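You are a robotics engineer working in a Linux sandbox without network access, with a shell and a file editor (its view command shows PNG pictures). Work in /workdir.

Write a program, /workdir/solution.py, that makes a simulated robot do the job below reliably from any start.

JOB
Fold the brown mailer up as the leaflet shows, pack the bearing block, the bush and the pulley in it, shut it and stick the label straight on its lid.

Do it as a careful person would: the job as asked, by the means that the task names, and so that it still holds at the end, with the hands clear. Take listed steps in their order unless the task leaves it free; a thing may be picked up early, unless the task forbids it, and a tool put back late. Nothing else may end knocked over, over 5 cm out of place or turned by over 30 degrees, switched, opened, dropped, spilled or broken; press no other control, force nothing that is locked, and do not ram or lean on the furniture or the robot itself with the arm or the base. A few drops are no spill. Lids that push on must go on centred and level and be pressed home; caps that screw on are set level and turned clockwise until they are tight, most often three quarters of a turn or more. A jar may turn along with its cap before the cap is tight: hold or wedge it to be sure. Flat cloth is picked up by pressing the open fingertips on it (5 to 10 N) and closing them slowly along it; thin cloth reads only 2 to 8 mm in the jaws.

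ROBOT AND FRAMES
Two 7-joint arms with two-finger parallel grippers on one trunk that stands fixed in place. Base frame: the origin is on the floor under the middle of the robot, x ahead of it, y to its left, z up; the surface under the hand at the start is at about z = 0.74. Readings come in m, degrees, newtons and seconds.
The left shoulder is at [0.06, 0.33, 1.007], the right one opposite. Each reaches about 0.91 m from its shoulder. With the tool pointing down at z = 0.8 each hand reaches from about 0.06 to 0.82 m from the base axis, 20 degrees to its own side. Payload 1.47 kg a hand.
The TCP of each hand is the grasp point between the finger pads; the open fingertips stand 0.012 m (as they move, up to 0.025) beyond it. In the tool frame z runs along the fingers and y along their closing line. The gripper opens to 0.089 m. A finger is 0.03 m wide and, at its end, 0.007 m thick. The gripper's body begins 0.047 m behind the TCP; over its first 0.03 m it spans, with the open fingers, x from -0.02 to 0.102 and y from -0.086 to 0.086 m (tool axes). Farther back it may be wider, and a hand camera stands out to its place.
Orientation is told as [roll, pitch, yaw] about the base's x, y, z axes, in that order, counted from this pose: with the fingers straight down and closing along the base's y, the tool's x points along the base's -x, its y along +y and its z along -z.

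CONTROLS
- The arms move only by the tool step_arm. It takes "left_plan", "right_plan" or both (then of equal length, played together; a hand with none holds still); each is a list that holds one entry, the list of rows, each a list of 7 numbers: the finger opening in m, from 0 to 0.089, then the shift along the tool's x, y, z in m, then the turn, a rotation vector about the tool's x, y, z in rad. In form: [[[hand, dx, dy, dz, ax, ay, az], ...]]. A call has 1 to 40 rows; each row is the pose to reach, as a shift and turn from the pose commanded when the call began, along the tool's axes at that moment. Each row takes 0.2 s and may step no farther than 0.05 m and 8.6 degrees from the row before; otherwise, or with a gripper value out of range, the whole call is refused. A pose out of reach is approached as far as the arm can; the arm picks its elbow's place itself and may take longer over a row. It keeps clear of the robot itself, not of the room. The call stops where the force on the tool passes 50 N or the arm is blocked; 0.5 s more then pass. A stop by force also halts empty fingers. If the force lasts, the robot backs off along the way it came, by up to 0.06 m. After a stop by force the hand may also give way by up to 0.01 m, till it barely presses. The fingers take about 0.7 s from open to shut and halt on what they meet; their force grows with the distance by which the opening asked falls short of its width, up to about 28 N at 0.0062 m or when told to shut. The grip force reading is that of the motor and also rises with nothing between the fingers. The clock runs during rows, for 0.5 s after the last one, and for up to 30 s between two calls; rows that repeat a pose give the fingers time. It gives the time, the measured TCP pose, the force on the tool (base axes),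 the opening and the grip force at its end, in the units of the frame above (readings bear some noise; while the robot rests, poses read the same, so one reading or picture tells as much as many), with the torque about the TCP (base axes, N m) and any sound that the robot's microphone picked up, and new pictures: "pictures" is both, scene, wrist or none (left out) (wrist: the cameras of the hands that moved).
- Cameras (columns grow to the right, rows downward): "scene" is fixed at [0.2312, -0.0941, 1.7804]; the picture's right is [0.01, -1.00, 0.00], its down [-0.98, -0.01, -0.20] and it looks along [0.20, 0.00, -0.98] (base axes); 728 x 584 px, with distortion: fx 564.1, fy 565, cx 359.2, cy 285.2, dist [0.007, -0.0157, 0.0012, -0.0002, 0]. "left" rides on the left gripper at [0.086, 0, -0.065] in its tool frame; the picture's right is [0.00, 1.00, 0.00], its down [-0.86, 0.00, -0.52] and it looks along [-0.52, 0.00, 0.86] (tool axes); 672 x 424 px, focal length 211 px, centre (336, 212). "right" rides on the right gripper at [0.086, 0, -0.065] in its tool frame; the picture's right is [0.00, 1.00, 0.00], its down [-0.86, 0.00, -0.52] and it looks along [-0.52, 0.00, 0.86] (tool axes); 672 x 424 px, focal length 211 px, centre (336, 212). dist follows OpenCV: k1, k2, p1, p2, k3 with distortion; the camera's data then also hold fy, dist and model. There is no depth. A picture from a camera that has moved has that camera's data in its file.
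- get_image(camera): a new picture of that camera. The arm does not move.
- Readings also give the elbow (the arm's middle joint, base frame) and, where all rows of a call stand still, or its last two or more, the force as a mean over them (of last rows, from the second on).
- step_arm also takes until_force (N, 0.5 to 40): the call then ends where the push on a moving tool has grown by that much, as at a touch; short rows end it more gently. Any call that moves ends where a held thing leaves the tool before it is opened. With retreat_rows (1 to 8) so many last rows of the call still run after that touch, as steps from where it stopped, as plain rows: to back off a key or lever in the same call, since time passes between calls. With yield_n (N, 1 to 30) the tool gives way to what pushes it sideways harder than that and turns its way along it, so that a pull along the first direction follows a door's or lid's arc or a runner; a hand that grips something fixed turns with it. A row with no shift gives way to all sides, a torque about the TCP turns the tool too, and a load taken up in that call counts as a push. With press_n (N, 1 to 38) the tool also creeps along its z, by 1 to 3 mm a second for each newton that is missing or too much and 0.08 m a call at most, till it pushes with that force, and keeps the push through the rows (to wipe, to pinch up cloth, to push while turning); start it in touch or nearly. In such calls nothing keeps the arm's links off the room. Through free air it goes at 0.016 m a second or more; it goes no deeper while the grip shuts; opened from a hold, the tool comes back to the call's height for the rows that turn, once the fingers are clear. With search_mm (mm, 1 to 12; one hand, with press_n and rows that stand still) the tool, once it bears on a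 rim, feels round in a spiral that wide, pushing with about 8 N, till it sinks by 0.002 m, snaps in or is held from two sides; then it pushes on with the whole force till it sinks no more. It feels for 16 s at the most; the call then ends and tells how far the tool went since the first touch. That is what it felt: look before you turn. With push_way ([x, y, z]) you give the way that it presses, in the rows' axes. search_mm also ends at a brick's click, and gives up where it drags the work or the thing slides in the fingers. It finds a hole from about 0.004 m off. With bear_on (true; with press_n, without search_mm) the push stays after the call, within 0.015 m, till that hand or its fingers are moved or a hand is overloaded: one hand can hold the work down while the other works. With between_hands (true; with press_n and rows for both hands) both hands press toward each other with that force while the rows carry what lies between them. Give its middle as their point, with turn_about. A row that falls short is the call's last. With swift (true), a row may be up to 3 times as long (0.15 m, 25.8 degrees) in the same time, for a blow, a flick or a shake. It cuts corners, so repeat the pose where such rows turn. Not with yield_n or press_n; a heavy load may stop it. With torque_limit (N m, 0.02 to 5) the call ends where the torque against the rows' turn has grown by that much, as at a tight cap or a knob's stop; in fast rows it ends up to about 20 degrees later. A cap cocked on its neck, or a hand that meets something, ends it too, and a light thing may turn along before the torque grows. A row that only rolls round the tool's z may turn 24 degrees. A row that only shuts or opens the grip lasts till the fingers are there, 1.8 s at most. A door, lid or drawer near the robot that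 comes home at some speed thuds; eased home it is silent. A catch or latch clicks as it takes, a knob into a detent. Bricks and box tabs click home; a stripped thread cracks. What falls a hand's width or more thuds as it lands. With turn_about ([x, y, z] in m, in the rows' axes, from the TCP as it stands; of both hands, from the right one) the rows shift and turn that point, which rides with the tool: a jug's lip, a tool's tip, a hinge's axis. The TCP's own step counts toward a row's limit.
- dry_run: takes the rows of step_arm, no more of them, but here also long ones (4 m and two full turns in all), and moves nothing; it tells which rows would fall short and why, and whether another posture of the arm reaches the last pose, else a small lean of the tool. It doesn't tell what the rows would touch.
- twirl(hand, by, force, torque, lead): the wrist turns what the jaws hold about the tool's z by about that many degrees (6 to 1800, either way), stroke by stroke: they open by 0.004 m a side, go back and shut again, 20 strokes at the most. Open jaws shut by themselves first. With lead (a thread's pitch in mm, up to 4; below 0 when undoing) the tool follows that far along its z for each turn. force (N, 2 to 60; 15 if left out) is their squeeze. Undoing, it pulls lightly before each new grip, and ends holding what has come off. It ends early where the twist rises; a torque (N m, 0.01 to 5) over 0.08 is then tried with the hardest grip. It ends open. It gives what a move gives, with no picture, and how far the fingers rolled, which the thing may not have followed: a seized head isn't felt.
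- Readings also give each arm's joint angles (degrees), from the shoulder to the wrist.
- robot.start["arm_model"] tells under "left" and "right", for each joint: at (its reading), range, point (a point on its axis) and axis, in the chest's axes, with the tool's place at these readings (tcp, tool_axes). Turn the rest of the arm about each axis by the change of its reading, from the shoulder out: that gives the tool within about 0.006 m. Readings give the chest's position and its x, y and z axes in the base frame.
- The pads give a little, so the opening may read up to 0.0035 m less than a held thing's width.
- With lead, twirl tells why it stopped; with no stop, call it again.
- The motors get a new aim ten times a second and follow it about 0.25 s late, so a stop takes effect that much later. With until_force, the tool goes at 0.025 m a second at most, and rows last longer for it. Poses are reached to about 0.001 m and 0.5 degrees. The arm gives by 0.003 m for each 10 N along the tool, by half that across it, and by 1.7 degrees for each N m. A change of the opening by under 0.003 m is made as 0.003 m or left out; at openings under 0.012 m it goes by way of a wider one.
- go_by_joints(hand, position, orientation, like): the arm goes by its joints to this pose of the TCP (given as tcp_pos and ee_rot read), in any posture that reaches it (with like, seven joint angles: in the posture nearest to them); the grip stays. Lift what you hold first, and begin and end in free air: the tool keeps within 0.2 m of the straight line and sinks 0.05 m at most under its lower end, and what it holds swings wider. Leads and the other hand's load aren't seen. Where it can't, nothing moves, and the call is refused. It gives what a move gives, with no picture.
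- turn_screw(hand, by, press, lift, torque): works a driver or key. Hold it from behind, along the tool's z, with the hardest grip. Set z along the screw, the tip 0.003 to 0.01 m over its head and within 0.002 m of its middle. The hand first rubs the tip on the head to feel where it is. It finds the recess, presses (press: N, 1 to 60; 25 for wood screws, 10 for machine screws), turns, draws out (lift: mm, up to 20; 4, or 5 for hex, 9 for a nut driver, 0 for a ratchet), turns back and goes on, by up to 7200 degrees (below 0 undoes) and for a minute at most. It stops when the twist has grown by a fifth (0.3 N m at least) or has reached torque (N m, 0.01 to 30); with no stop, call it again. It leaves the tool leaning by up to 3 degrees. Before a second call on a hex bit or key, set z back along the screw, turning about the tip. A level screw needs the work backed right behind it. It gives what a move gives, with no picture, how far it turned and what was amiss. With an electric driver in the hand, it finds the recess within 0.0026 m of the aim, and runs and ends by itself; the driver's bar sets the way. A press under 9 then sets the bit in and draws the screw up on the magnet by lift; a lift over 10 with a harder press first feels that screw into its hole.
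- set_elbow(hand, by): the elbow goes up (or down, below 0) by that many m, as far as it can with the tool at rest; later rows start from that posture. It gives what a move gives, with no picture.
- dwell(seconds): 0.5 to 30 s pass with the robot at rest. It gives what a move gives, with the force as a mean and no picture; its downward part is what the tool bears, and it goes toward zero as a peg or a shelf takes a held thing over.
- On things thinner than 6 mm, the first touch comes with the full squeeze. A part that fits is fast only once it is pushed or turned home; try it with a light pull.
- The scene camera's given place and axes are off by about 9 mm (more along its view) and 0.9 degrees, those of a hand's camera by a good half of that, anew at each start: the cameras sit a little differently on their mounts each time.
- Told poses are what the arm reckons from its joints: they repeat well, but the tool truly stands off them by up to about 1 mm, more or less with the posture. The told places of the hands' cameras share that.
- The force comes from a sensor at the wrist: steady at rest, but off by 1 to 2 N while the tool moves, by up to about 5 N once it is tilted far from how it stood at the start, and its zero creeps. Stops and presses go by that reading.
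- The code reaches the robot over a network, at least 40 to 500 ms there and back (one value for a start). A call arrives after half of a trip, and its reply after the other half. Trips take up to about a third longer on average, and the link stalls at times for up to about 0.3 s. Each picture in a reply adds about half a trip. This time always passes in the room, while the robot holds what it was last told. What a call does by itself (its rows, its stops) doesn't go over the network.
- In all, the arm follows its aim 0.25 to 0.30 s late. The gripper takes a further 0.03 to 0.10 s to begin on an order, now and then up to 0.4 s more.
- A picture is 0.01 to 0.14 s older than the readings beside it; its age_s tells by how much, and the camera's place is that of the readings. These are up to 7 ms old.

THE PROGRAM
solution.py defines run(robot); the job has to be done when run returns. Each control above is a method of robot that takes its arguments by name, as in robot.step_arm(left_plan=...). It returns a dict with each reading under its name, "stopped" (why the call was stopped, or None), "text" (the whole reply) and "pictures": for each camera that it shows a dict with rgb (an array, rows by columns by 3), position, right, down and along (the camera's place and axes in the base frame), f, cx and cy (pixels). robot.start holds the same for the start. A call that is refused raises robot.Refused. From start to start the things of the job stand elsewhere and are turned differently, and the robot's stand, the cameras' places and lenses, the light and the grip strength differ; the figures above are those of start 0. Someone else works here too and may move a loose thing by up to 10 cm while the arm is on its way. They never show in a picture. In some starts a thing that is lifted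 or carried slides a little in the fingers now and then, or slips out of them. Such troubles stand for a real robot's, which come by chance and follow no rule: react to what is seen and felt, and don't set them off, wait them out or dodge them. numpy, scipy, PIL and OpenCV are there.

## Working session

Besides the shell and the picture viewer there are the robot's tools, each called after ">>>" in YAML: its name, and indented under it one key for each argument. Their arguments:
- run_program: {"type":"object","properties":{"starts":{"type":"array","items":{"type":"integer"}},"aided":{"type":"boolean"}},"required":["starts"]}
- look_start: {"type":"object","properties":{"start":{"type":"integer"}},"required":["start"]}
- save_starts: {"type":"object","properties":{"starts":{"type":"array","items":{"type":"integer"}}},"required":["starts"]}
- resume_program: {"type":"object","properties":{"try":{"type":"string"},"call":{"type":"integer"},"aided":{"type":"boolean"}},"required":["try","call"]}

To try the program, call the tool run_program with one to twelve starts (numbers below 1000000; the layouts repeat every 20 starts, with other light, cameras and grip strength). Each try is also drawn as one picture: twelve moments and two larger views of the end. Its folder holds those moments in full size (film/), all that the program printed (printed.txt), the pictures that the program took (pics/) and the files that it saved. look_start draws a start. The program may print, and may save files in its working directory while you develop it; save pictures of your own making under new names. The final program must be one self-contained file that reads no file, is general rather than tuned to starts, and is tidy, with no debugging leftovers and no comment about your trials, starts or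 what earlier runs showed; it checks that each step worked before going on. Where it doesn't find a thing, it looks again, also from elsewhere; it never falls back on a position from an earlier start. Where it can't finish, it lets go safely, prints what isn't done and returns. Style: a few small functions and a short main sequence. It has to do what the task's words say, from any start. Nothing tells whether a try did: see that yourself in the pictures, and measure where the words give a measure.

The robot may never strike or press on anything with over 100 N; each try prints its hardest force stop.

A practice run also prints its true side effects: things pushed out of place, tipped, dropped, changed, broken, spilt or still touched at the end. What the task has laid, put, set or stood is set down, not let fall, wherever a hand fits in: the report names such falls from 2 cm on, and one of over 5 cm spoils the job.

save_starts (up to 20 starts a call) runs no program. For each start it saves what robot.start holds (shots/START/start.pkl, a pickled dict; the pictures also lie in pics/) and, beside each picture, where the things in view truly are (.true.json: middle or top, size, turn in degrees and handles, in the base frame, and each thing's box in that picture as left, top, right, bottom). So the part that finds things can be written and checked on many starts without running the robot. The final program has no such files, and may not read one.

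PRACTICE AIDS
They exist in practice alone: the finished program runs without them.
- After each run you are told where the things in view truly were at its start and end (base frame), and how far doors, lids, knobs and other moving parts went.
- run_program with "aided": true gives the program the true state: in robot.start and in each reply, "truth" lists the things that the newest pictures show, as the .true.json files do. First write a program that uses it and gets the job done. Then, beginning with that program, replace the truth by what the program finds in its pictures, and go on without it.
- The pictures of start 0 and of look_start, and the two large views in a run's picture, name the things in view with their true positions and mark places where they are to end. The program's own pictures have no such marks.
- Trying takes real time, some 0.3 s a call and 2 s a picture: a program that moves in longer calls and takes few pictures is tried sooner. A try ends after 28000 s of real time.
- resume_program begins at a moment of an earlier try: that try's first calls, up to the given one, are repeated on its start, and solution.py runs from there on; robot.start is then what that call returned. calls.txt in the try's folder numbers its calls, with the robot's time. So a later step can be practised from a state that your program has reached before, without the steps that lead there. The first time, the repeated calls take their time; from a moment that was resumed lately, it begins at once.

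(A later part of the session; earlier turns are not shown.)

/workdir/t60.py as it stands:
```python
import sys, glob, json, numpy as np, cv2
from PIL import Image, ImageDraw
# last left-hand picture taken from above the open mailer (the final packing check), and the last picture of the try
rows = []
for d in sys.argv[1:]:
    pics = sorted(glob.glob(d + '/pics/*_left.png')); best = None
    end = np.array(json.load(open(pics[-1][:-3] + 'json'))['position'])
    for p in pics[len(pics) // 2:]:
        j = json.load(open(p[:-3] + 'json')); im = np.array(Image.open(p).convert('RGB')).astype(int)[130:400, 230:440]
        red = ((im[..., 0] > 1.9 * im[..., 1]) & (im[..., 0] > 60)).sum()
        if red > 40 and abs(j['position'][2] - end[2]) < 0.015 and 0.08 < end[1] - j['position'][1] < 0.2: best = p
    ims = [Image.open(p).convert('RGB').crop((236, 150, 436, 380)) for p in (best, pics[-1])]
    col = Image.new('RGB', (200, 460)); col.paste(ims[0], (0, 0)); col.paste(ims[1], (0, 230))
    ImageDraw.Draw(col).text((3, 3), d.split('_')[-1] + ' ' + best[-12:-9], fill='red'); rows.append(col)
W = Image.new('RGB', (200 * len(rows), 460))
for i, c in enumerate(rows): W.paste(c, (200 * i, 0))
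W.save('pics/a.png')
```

View /workdir/pics/a.png

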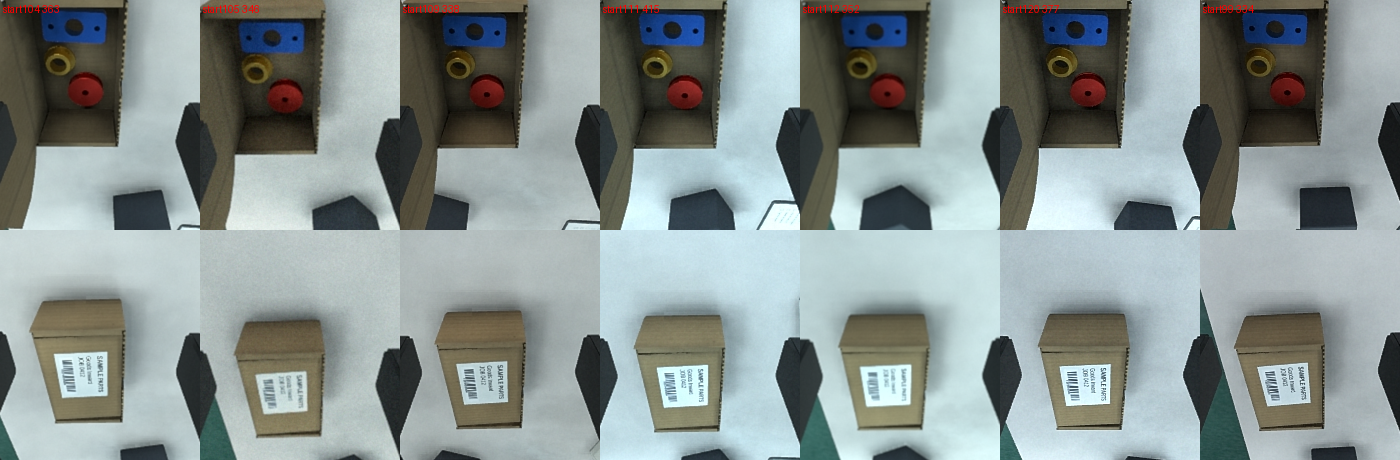

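>>> run_program:
  starts: [101,103,107,110,117]

```text
start 101: the program ran to its end; ended at 866 s after 414 calls; force stops 0; side effects: none; picture: runs/178_start101/film.png
truly, at the start (base frame, m): brown mailer middle [0.484, -0.053, 0.741], turned 29.0 degrees; bearing block middle [0.358, 0.299, 0.748], turned 106.0 degrees; brown mailer inside top [0.482, -0.05, 0.743], turned 29.0 degrees; bush middle [0.582, 0.371, 0.748], turned 116.0 degrees; pulley middle [0.556, 0.282, 0.748], turned 98.0 degrees; label middle [0.542, -0.422, 0.815], turned -76.0 degrees; brown mailer front wall middle [0.525, -0.127, 0.741], turned to 0.0 degrees (shut 90.0, open 0.0); brown mailer left outer wall middle [0.37, -0.116, 0.741], turned to -0.0 degrees (shut 90.0, open 0.0); brown mailer tuck flap middle [0.362, 0.165, 0.741], turned to -0.0 degrees (shut 90.0, open 0.0); brown mailer left front ear middle [0.421, -0.184, 0.741], turned to -0.0 degrees (shut 90.0, open 0.0); brown mailer left wall top middle [0.34, -0.133, 0.741], turned to -0.0 degrees (shut 90.0, open 0.0); brown mailer back wall middle [0.442, 0.022, 0.741], turned to -0.0 degrees (shut 90.0, open 0.0); brown mailer right lid wing middle [0.497, 0.149, 0.741], turned to 0.0 degrees (shut 90.0, open 0.0); brown mailer left back ear middle [0.339, -0.037, 0.741], turned to 0.0 degrees (shut 90.0, open 0.0); brown mailer lid middle [0.401, 0.095, 0.741], turned to -0.0 degrees (shut 90.0, open 0.0); brown mailer left inner wall middle [0.31, -0.15, 0.741], turned to 0.0 degrees (shut 90.0, open 0.0)
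truly, at the end (base frame, m): label middle [0.469, 0.01, 0.804], turned -88.0 degrees; brown mailer left wall top middle [0.47, -0.104, 0.805], turned to 87.0 degrees (shut 90.0, open 0.0); brown mailer right wall top middle [0.467, 0.087, 0.805], turned to 85.5 degrees (shut 90.0, open 0.0); brown mailer left outer wall middle [0.47, -0.107, 0.773], turned to 89.6 degrees (shut 90.0, open 0.0); brown mailer right outer wall middle [0.466, 0.09, 0.773], turned to 89.6 degrees (shut 90.0, open 0.0); brown mailer left lid wing middle [0.468, -0.095, 0.779], turned to 91.7 degrees (shut 90.0, open 0.0); brown mailer right lid wing middle [0.466, 0.078, 0.779], turned to 91.7 degrees (shut 90.0, open 0.0); brown mailer left inner wall middle [0.469, -0.1, 0.774], turned to 92.4 degrees (shut 90.0, open 0.0); brown mailer right inner wall middle [0.467, 0.083, 0.774], turned to 93.8 degrees (shut 90.0, open 0.0); brown mailer lid middle [0.468, -0.009, 0.802], turned to 91.3 degrees (shut 90.0, open 0.0); brown mailer front wall middle [0.522, -0.008, 0.773], turned to 89.2 degrees (shut 90.0, open 0.0); brown mailer back wall middle [0.415, -0.009, 0.773], turned to 91.2 degrees (shut 90.0, open 0.0); label feeder middle [0.59, -0.41, 0.777], turned -76.0 degrees; leaflet middle [0.878, 0.047, 0.873], turned -86.0 degrees
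truly, parts that move: brown mailer front wall turns from 90 (shut) to 0 (open) degrees: 0 at the start, 0 to 140.6 on the way, 89.2 at the end; brown mailer left outer wall turns from 90 (shut) to 0 (open) degrees: -0 at the start, -0.1 to 90.4 on the way, 89.6 at the end; brown mailer tuck flap turns from 90 (shut) to 0 (open) degrees: -0 at the start, -0 to 117.5 on the way, 88.2 at the end; brown mailer left front ear turns from 90 (shut) to 0 (open) degrees: -0 at the start, -8.6 to 163.4 on the way, 89.5 at the end; brown mailer left wall top turns from 90 (shut) to 0 (open) degrees: -0 at the start, -0.6 to 90.9 on the way, 87 at the end; brown mailer back wall turns from 90 (shut) to 0 (open) degrees: -0 at the start, -0 to 143.8 on the way, 91.2 at the end; brown mailer right lid wing turns from 90 (shut) to 0 (open) degrees: 0 at the start, 0 to 172 on the way, 91.7 at the end; brown mailer left back ear turns from 90 (shut) to 0 (open) degrees: 0 at the start, -17.4 to 165.6 on the way, 89.5 at the end
The mailer is folded, packed, shut and labelled.

start 103: the program ran to its end; ended at 913 s after 460 calls; force stops 0; side effects: none; picture: runs/178_start103/film.png
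truly, at the start (base frame, m): brown mailer middle [0.386, -0.068, 0.741], turned -94.0 degrees; bearing block middle [0.295, 0.192, 0.748], turned 160.0 degrees; brown mailer inside top [0.39, -0.068, 0.743], turned -94.0 degrees; bush middle [0.443, 0.233, 0.748], turned -167.0 degrees; pulley middle [0.587, 0.106, 0.748], turned 22.0 degrees; label middle [0.448, -0.363, 0.815], turned -109.0 degrees; brown mailer left inner wall middle [0.399, 0.131, 0.741], turned to 0.0 degrees (shut 90.0, open 0.0); brown mailer right back ear middle [0.462, -0.192, 0.741], turned to 0.0 degrees (shut 90.0, open 0.0); label feeder middle [0.496, -0.379, 0.777], turned -109.0 degrees; brown mailer right wall top middle [0.375, -0.232, 0.741], turned to 0.0 degrees (shut 90.0, open 0.0); brown mailer right outer wall middle [0.377, -0.198, 0.741], turned to -0.0 degrees (shut 90.0, open 0.0); brown mailer right inner wall middle [0.373, -0.266, 0.741], turned to 0.0 degrees (shut 90.0, open 0.0); brown mailer left wall top middle [0.397, 0.097, 0.741], turned to 0.0 degrees (shut 90.0, open 0.0); brown mailer right lid wing middle [0.548, -0.189, 0.741], turned to 0.0 degrees (shut 90.0, open 0.0); brown mailer left outer wall middle [0.394, 0.062, 0.741], turned to -0.0 degrees (shut 90.0, open 0.0); brown mailer right front ear middle [0.294, -0.181, 0.741], turned to -0.0 degrees (shut 90.0, open 0.0)
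truly, at the end (base frame, m): label middle [0.466, 0.037, 0.804], turned -89.0 degrees; brown mailer left wall top middle [0.467, -0.079, 0.804], turned to 91.0 degrees (shut 90.0, open 0.0); brown mailer right wall top middle [0.463, 0.112, 0.804], turned to 91.2 degrees (shut 90.0, open 0.0); brown mailer left outer wall middle [0.467, -0.082, 0.773], turned to 89.6 degrees (shut 90.0, open 0.0); brown mailer right outer wall middle [0.463, 0.115, 0.773], turned to 89.6 degrees (shut 90.0, open 0.0); brown mailer left lid wing middle [0.466, -0.07, 0.779], turned to 91.2 degrees (shut 90.0, open 0.0); brown mailer right lid wing middle [0.462, 0.103, 0.779], turned to 91.4 degrees (shut 90.0, open 0.0); brown mailer left inner wall middle [0.467, -0.075, 0.773], turned to 88.3 degrees (shut 90.0, open 0.0); brown mailer right inner wall middle [0.463, 0.108, 0.773], turned to 88.2 degrees (shut 90.0, open 0.0); brown mailer lid middle [0.465, 0.017, 0.802], turned to 91.3 degrees (shut 90.0, open 0.0); label feeder middle [0.496, -0.379, 0.777], turned -109.0 degrees; brown mailer front wall middle [0.519, 0.018, 0.773], turned to 89.2 degrees (shut 90.0, open 0.0); brown mailer back wall middle [0.412, 0.015, 0.773], turned to 91.2 degrees (shut 90.0, open 0.0); leaflet middle [0.821, -0.084, 0.873], turned -86.0 degrees
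truly, parts that move: brown mailer left inner wall turns from 90 (shut) to 0 (open) degrees: 0 at the start, 0 to 109.4 on the way, 88.3 at the end; brown mailer right back ear turns from 90 (shut) to 0 (open) degrees: 0 at the start, -18.8 to 164.2 on the way, 89.5 at the end; brown mailer right wall top turns from 90 (shut) to 0 (open) degrees: 0 at the start, 0 to 93 on the way, 91.2 at the end; brown mailer right outer wall turns from 90 (shut) to 0 (open) degrees: -0 at the start, -0.1 to 90.4 on the way, 89.6 at the end; brown mailer right inner wall turns from 90 (shut) to 0 (open) degrees: 0 at the start, 0 to 129.3 on the way, 88.2 at the end; brown mailer left wall top turns from 90 (shut) to 0 (open) degrees: 0 at the start, -0.6 to 98.1 on the way, 91 at the end; brown mailer right lid wing turns from 90 (shut) to 0 (open) degrees: 0 at the start, 0 to 172 on the way, 91.4 at the end; brown mailer left outer wall turns from 90 (shut) to 0 (open) degrees: -0 at the start, -1.1 to 90.4 on the way, 89.6 at the end
pack the bush: it slipped out
The mailer is folded, packed, shut and labelled.

start 107: the program ran to its end; ended at 974 s after 403 calls; force stops 0; side effects: none; picture: runs/178_start107/film.png
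truly, at the start (base frame, m): brown mailer middle [0.413, 0.144, 0.741], turned -58.0 degrees; bearing block middle [0.47, 0.55, 0.748], turned -89.0 degrees; brown mailer inside top [0.416, 0.146, 0.743], turned -58.0 degrees; bush middle [0.34, 0.58, 0.748], turned -97.0 degrees; pulley middle [0.451, 0.467, 0.748], turned 1.0 degrees; label middle [0.407, -0.296, 0.815], turned -68.0 degrees; brown mailer right outer wall middle [0.482, 0.033, 0.741], turned to -0.0 degrees (shut 90.0, open 0.0); brown mailer right wall top middle [0.5, 0.004, 0.741], turned to 0.0 degrees (shut 90.0, open 0.0); brown mailer right front ear middle [0.404, -0.002, 0.741], turned to -0.0 degrees (shut 90.0, open 0.0); brown mailer right inner wall middle [0.518, -0.025, 0.741], turned to 0.0 degrees (shut 90.0, open 0.0); brown mailer right back ear middle [0.547, 0.087, 0.741], turned to 0.0 degrees (shut 90.0, open 0.0); brown mailer front wall middle [0.34, 0.098, 0.741], turned to 0.0 degrees (shut 90.0, open 0.0); brown mailer back wall middle [0.485, 0.189, 0.741], turned to -0.0 degrees (shut 90.0, open 0.0); brown mailer right lid wing middle [0.615, 0.14, 0.741], turned to 0.0 degrees (shut 90.0, open 0.0); brown mailer lid middle [0.557, 0.233, 0.741], turned to -0.0 degrees (shut 90.0, open 0.0); brown mailer left front ear middle [0.279, 0.2, 0.741], turned to -0.0 degrees (shut 90.0, open 0.0)
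truly, at the end (base frame, m): label middle [0.465, 0.132, 0.804], turned -88.0 degrees; brown mailer left wall top middle [0.47, 0.021, 0.805], turned to 89.8 degrees (shut 90.0, open 0.0); brown mailer right wall top middle [0.461, 0.211, 0.805], turned to 86.4 degrees (shut 90.0, open 0.0); brown mailer left outer wall middle [0.47, 0.017, 0.773], turned to 89.6 degrees (shut 90.0, open 0.0); brown mailer right outer wall middle [0.461, 0.214, 0.773], turned to 89.6 degrees (shut 90.0, open 0.0); brown mailer left lid wing middle [0.468, 0.03, 0.779], turned to 92.0 degrees (shut 90.0, open 0.0); brown mailer right lid wing middle [0.46, 0.202, 0.779], turned to 92.0 degrees (shut 90.0, open 0.0); brown mailer left inner wall middle [0.47, 0.025, 0.774], turned to 89.5 degrees (shut 90.0, open 0.0); brown mailer right inner wall middle [0.461, 0.207, 0.774], turned to 92.9 degrees (shut 90.0, open 0.0); brown mailer lid middle [0.465, 0.116, 0.802], turned to 91.3 degrees (shut 90.0, open 0.0); label feeder middle [0.453, -0.277, 0.777], turned -68.0 degrees; brown mailer front wall middle [0.52, 0.118, 0.773], turned to 89.2 degrees (shut 90.0, open 0.0); brown mailer back wall middle [0.412, 0.113, 0.773], turned to 91.2 degrees (shut 90.0, open 0.0); leaflet middle [0.819, 0.165, 0.873], turned -91.0 degrees
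truly, parts that move: brown mailer right outer wall turns from 90 (shut) to 0 (open) degrees: -0 at the start, -0 to 90.4 on the way, 89.6 at the end; brown mailer right wall top turns from 90 (shut) to 0 (open) degrees: 0 at the start, -0.4 to 88.1 on the way, 86.4 at the end; brown mailer right front ear turns from 90 (shut) to 0 (open) degrees: -0 at the start, -1.1 to 163.7 on the way, 89.5 at the end; brown mailer right inner wall turns from 90 (shut) to 0 (open) degrees: 0 at the start, -0.1 to 129.5 on the way, 92.9 at the end; brown mailer right back ear turns from 90 (shut) to 0 (open) degrees: 0 at the start, -14.7 to 164.8 on the way, 89.5 at the end; brown mailer front wall turns from 90 (shut) to 0 (open) degrees: 0 at the start, 0 to 138.9 on the way, 89.2 at the end; brown mailer back wall turns from 90 (shut) to 0 (open) degrees: -0 at the start, -0 to 143.2 on the way, 91.2 at the end; brown mailer right lid wing turns from 90 (shut) to 0 (open) degrees: 0 at the start, 0 to 172 on the way, 92 at the end
The mailer is folded, packed, shut and labelled.

start 110: the program ran to its end; ended at 826 s after 423 calls; force stops 0; side effects: none; picture: runs/178_start110/film.png
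truly, at the start (base frame, m): brown mailer middle [0.51, -0.021, 0.741], turned -50.0 degrees; bearing block middle [0.502, 0.297, 0.748], turned 162.0 degrees; brown mailer inside top [0.513, -0.019, 0.743], turned -50.0 degrees; bush middle [0.575, 0.397, 0.748], turned 177.0 degrees; pulley middle [0.629, 0.259, 0.748], turned 34.0 degrees; label middle [0.432, -0.436, 0.815], turned -97.0 degrees; brown mailer left lid wing middle [0.57, 0.172, 0.741], turned to 0.0 degrees (shut 90.0, open 0.0); brown mailer left back ear middle [0.499, 0.124, 0.741], turned to 0.0 degrees (shut 90.0, open 0.0); brown mailer left inner wall middle [0.383, 0.132, 0.741], turned to 0.0 degrees (shut 90.0, open 0.0); brown mailer left wall top middle [0.405, 0.106, 0.741], turned to 0.0 degrees (shut 90.0, open 0.0); brown mailer front wall middle [0.444, -0.076, 0.741], turned to 0.0 degrees (shut 90.0, open 0.0); brown mailer left outer wall middle [0.427, 0.079, 0.741], turned to -0.0 degrees (shut 90.0, open 0.0); brown mailer left front ear middle [0.369, 0.017, 0.741], turned to -0.0 degrees (shut 90.0, open 0.0); brown mailer right front ear middle [0.521, -0.166, 0.741], turned to -0.0 degrees (shut 90.0, open 0.0); brown mailer lid middle [0.641, 0.087, 0.741], turned to -0.0 degrees (shut 90.0, open 0.0); brown mailer back wall middle [0.576, 0.033, 0.741], turned to -0.0 degrees (shut 90.0, open 0.0)
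truly, at the end (base frame, m): label middle [0.47, 0.013, 0.804], turned -89.0 degrees; brown mailer right wall top middle [0.468, 0.088, 0.804], turned to 91.5 degrees (shut 90.0, open 0.0); brown mailer left wall top middle [0.471, -0.102, 0.804], turned to 93.5 degrees (shut 90.0, open 0.0); brown mailer left outer wall middle [0.471, -0.105, 0.773], turned to 89.6 degrees (shut 90.0, open 0.0); brown mailer right outer wall middle [0.468, 0.092, 0.773], turned to 89.6 degrees (shut 90.0, open 0.0); brown mailer left lid wing middle [0.469, -0.093, 0.779], turned to 91.0 degrees (shut 90.0, open 0.0); brown mailer right lid wing middle [0.467, 0.08, 0.779], turned to 91.0 degrees (shut 90.0, open 0.0); brown mailer right inner wall middle [0.468, 0.085, 0.773], turned to 87.8 degrees (shut 90.0, open 0.0); brown mailer left inner wall middle [0.471, -0.098, 0.773], turned to 85.9 degrees (shut 90.0, open 0.0); brown mailer lid middle [0.469, -0.007, 0.802], turned to 91.4 degrees (shut 90.0, open 0.0); brown mailer front wall middle [0.524, -0.006, 0.773], turned to 89.2 degrees (shut 90.0, open 0.0); brown mailer back wall middle [0.416, -0.007, 0.773], turned to 91.2 degrees (shut 90.0, open 0.0); label feeder middle [0.482, -0.441, 0.777], turned -97.0 degrees; leaflet middle [0.904, -0.069, 0.873], turned -104.0 degrees
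truly, parts that move: brown mailer left lid wing turns from 90 (shut) to 0 (open) degrees: 0 at the start, -9.4 to 172 on the way, 91 at the end; brown mailer left back ear turns from 90 (shut) to 0 (open) degrees: 0 at the start, -18 to 164.9 on the way, 89.5 at the end; brown mailer left inner wall turns from 90 (shut) to 0 (open) degrees: 0 at the start, 0 to 109 on the way, 85.9 at the end; brown mailer left wall top turns from 90 (shut) to 0 (open) degrees: 0 at the start, -0.6 to 98.2 on the way, 93.5 at the end; brown mailer front wall turns from 90 (shut) to 0 (open) degrees: 0 at the start, 0 to 140.2 on the way, 89.2 at the end; brown mailer left outer wall turns from 90 (shut) to 0 (open) degrees: -0 at the start, -0.8 to 90.1 on the way, 89.6 at the end; brown mailer left front ear turns from 90 (shut) to 0 (open) degrees: -0 at the start, -7.9 to 162.7 on the way, 89.5 at the end; brown mailer right front ear turns from 90 (shut) to 0 (open) degrees: -0 at the start, -0.9 to 165.2 on the way, 89.5 at the end
The mailer is folded, packed, shut and labelled.

start 117: the program ran to its end; ended at 853 s after 425 calls; force stops 0; side effects: none; picture: runs/178_start117/film.png
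truly, at the start (base frame, m): brown mailer middle [0.473, 0.022, 0.741], turned -86.0 degrees; bearing block middle [0.496, 0.302, 0.748], turned 92.0 degrees; brown mailer inside top [0.477, 0.022, 0.743], turned -86.0 degrees; bush middle [0.608, 0.188, 0.748], turned 167.0 degrees; pulley middle [0.346, 0.29, 0.748], turned -176.0 degrees; label middle [0.515, -0.321, 0.815], turned -123.0 degrees; brown mailer left inner wall middle [0.457, 0.22, 0.741], turned to 0.0 degrees (shut 90.0, open 0.0); brown mailer left wall top middle [0.46, 0.186, 0.741], turned to 0.0 degrees (shut 90.0, open 0.0); brown mailer left front ear middle [0.38, 0.134, 0.741], turned to -0.0 degrees (shut 90.0, open 0.0); brown mailer right front ear middle [0.398, -0.103, 0.741], turned to -0.0 degrees (shut 90.0, open 0.0); brown mailer left outer wall middle [0.463, 0.152, 0.741], turned to -0.0 degrees (shut 90.0, open 0.0); brown mailer front wall middle [0.388, 0.015, 0.741], turned to 0.0 degrees (shut 90.0, open 0.0); brown mailer right outer wall middle [0.483, -0.108, 0.741], turned to -0.0 degrees (shut 90.0, open 0.0); brown mailer right wall top middle [0.486, -0.142, 0.741], turned to 0.0 degrees (shut 90.0, open 0.0); brown mailer left back ear middle [0.547, 0.147, 0.741], turned to 0.0 degrees (shut 90.0, open 0.0); brown mailer right inner wall middle [0.489, -0.177, 0.741], turned to 0.0 degrees (shut 90.0, open 0.0)
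truly, at the end (base frame, m): label middle [0.468, 0.083, 0.804], turned -88.0 degrees; brown mailer left wall top middle [0.47, -0.031, 0.804], turned to 93.4 degrees (shut 90.0, open 0.0); brown mailer right wall top middle [0.465, 0.159, 0.805], turned to 85.9 degrees (shut 90.0, open 0.0); brown mailer left outer wall middle [0.471, -0.035, 0.773], turned to 89.6 degrees (shut 90.0, open 0.0); brown mailer right outer wall middle [0.465, 0.162, 0.773], turned to 89.6 degrees (shut 90.0, open 0.0); brown mailer left lid wing middle [0.469, -0.023, 0.779], turned to 90.9 degrees (shut 90.0, open 0.0); brown mailer right lid wing middle [0.464, 0.15, 0.779], turned to 90.9 degrees (shut 90.0, open 0.0); brown mailer left inner wall middle [0.47, -0.027, 0.773], turned to 85.9 degrees (shut 90.0, open 0.0); brown mailer right inner wall middle [0.465, 0.155, 0.774], turned to 93.4 degrees (shut 90.0, open 0.0); brown mailer lid middle [0.467, 0.064, 0.802], turned to 91.3 degrees (shut 90.0, open 0.0); brown mailer front wall middle [0.522, 0.066, 0.773], turned to 89.2 degrees (shut 90.0, open 0.0); brown mailer back wall middle [0.414, 0.062, 0.773], turned to 91.2 degrees (shut 90.0, open 0.0); label feeder middle [0.557, -0.349, 0.777], turned -123.0 degrees
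truly, parts that move: brown mailer left inner wall turns from 90 (shut) to 0 (open) degrees: 0 at the start, 0 to 98 on the way, 85.9 at the end; brown mailer left wall top turns from 90 (shut) to 0 (open) degrees: 0 at the start, -0.5 to 98.1 on the way, 93.4 at the end; brown mailer left front ear turns from 90 (shut) to 0 (open) degrees: -0 at the start, -7.8 to 163.6 on the way, 89.5 at the end; brown mailer right front ear turns from 90 (shut) to 0 (open) degrees: -0 at the start, -1.1 to 163.9 on the way, 89.5 at the end; brown mailer left outer wall turns from 90 (shut) to 0 (open) degrees: -0 at the start, -0.2 to 90.4 on the way, 89.6 at the end; brown mailer front wall turns from 90 (shut) to 0 (open) degrees: 0 at the start, 0 to 140.2 on the way, 89.2 at the end; brown mailer right outer wall turns from 90 (shut) to 0 (open) degrees: -0 at the start, -0.1 to 90.4 on the way, 89.6 at the end; brown mailer right wall top turns from 90 (shut) to 0 (open) degrees: 0 at the start, -0.4 to 90.2 on the way, 85.9 at the end
The mailer is folded, packed, shut and labelled.
```

```bash
cd /workdir; python3 t60.py runs/178_start*; cmp solution.py runs/178_start117/solution.py && cmp solution.py runs/177_start99/solution.py && echo same; grep -nE "open\(|pickle|truth|TRUTH|Spy|imwrite|json|\bstart [0-9]" solution.py; python3 - <<'E'
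import ast,re
s=open('solution.py').read(); t=ast.parse(s)
names=[n.name for n in ast.walk(t) if isinstance(n,(ast.FunctionDef,ast.ClassDef))]
for n in t.body:
    if isinstance(n,ast.Assign):
        names+=[x.id for g in n.targets for x in ast.walk(g) if isinstance(x,ast.Name)]
print('unused:',[n for n in set(names) if len(re.findall(r'\b'+n+r'\b',s))<2])
E
grep -n "print(" solution.py; cat src/i_main.py
```

```text
same
unused: ['run', '__getitem__']
623:            print(f'stand back: {trouble}')
662:            print(f'{what}: {trouble}')
1170:            print(f'set the {name} aside: {trouble}')
1458:        print('The mailer is folded, packed, shut and labelled.')
1461:        print(f'Gave up: {trouble}. Not done: {", ".join(undone)}.')


# ---------------------------------------------------------------- the job

def let_go(rig):
    """Take both hands off whatever they touch and lift them clear."""
    for hand in rig.hands:
        with suppress(Trouble):
            hand.back_off()
            hand.go(hand.shifted(z=max(0, TABLE + 200 - hand.stance[2])))


def run(robot):
    rig = Rig(robot)
    undone = ['fold the mailer', 'pack the parts', 'shut the lid', 'stick the label on']
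    try:
        box, parts, label, edge = prepare(rig)
        fold(rig, box)
        undone.pop(0)
        pack(rig, box, parts)
        undone.pop(0)
        shut(rig, box)
        undone.pop(0)
        stick_label(rig, box, label, edge)
        print('The mailer is folded, packed, shut and labelled.')
    except Trouble as trouble:
        let_go(rig)
        print(f'Gave up: {trouble}. Not done: {", ".join(undone)}.')
```

View /workdir/pics/a.png

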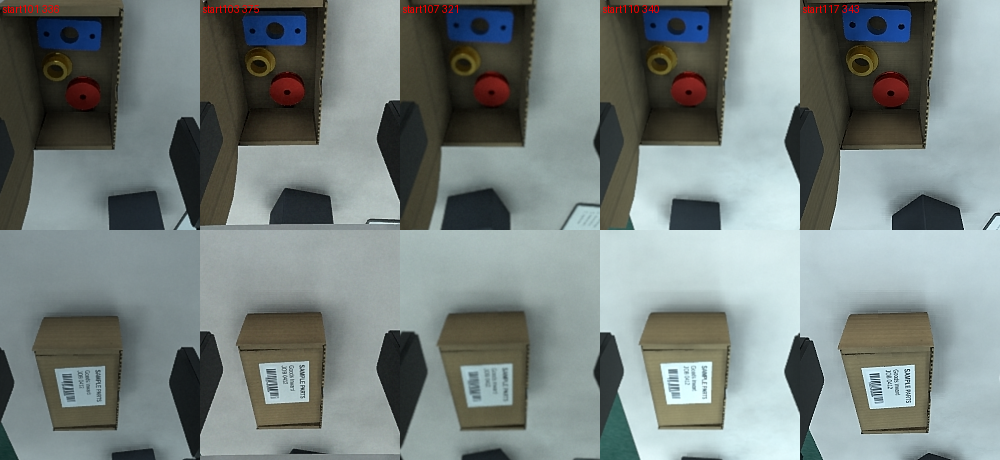

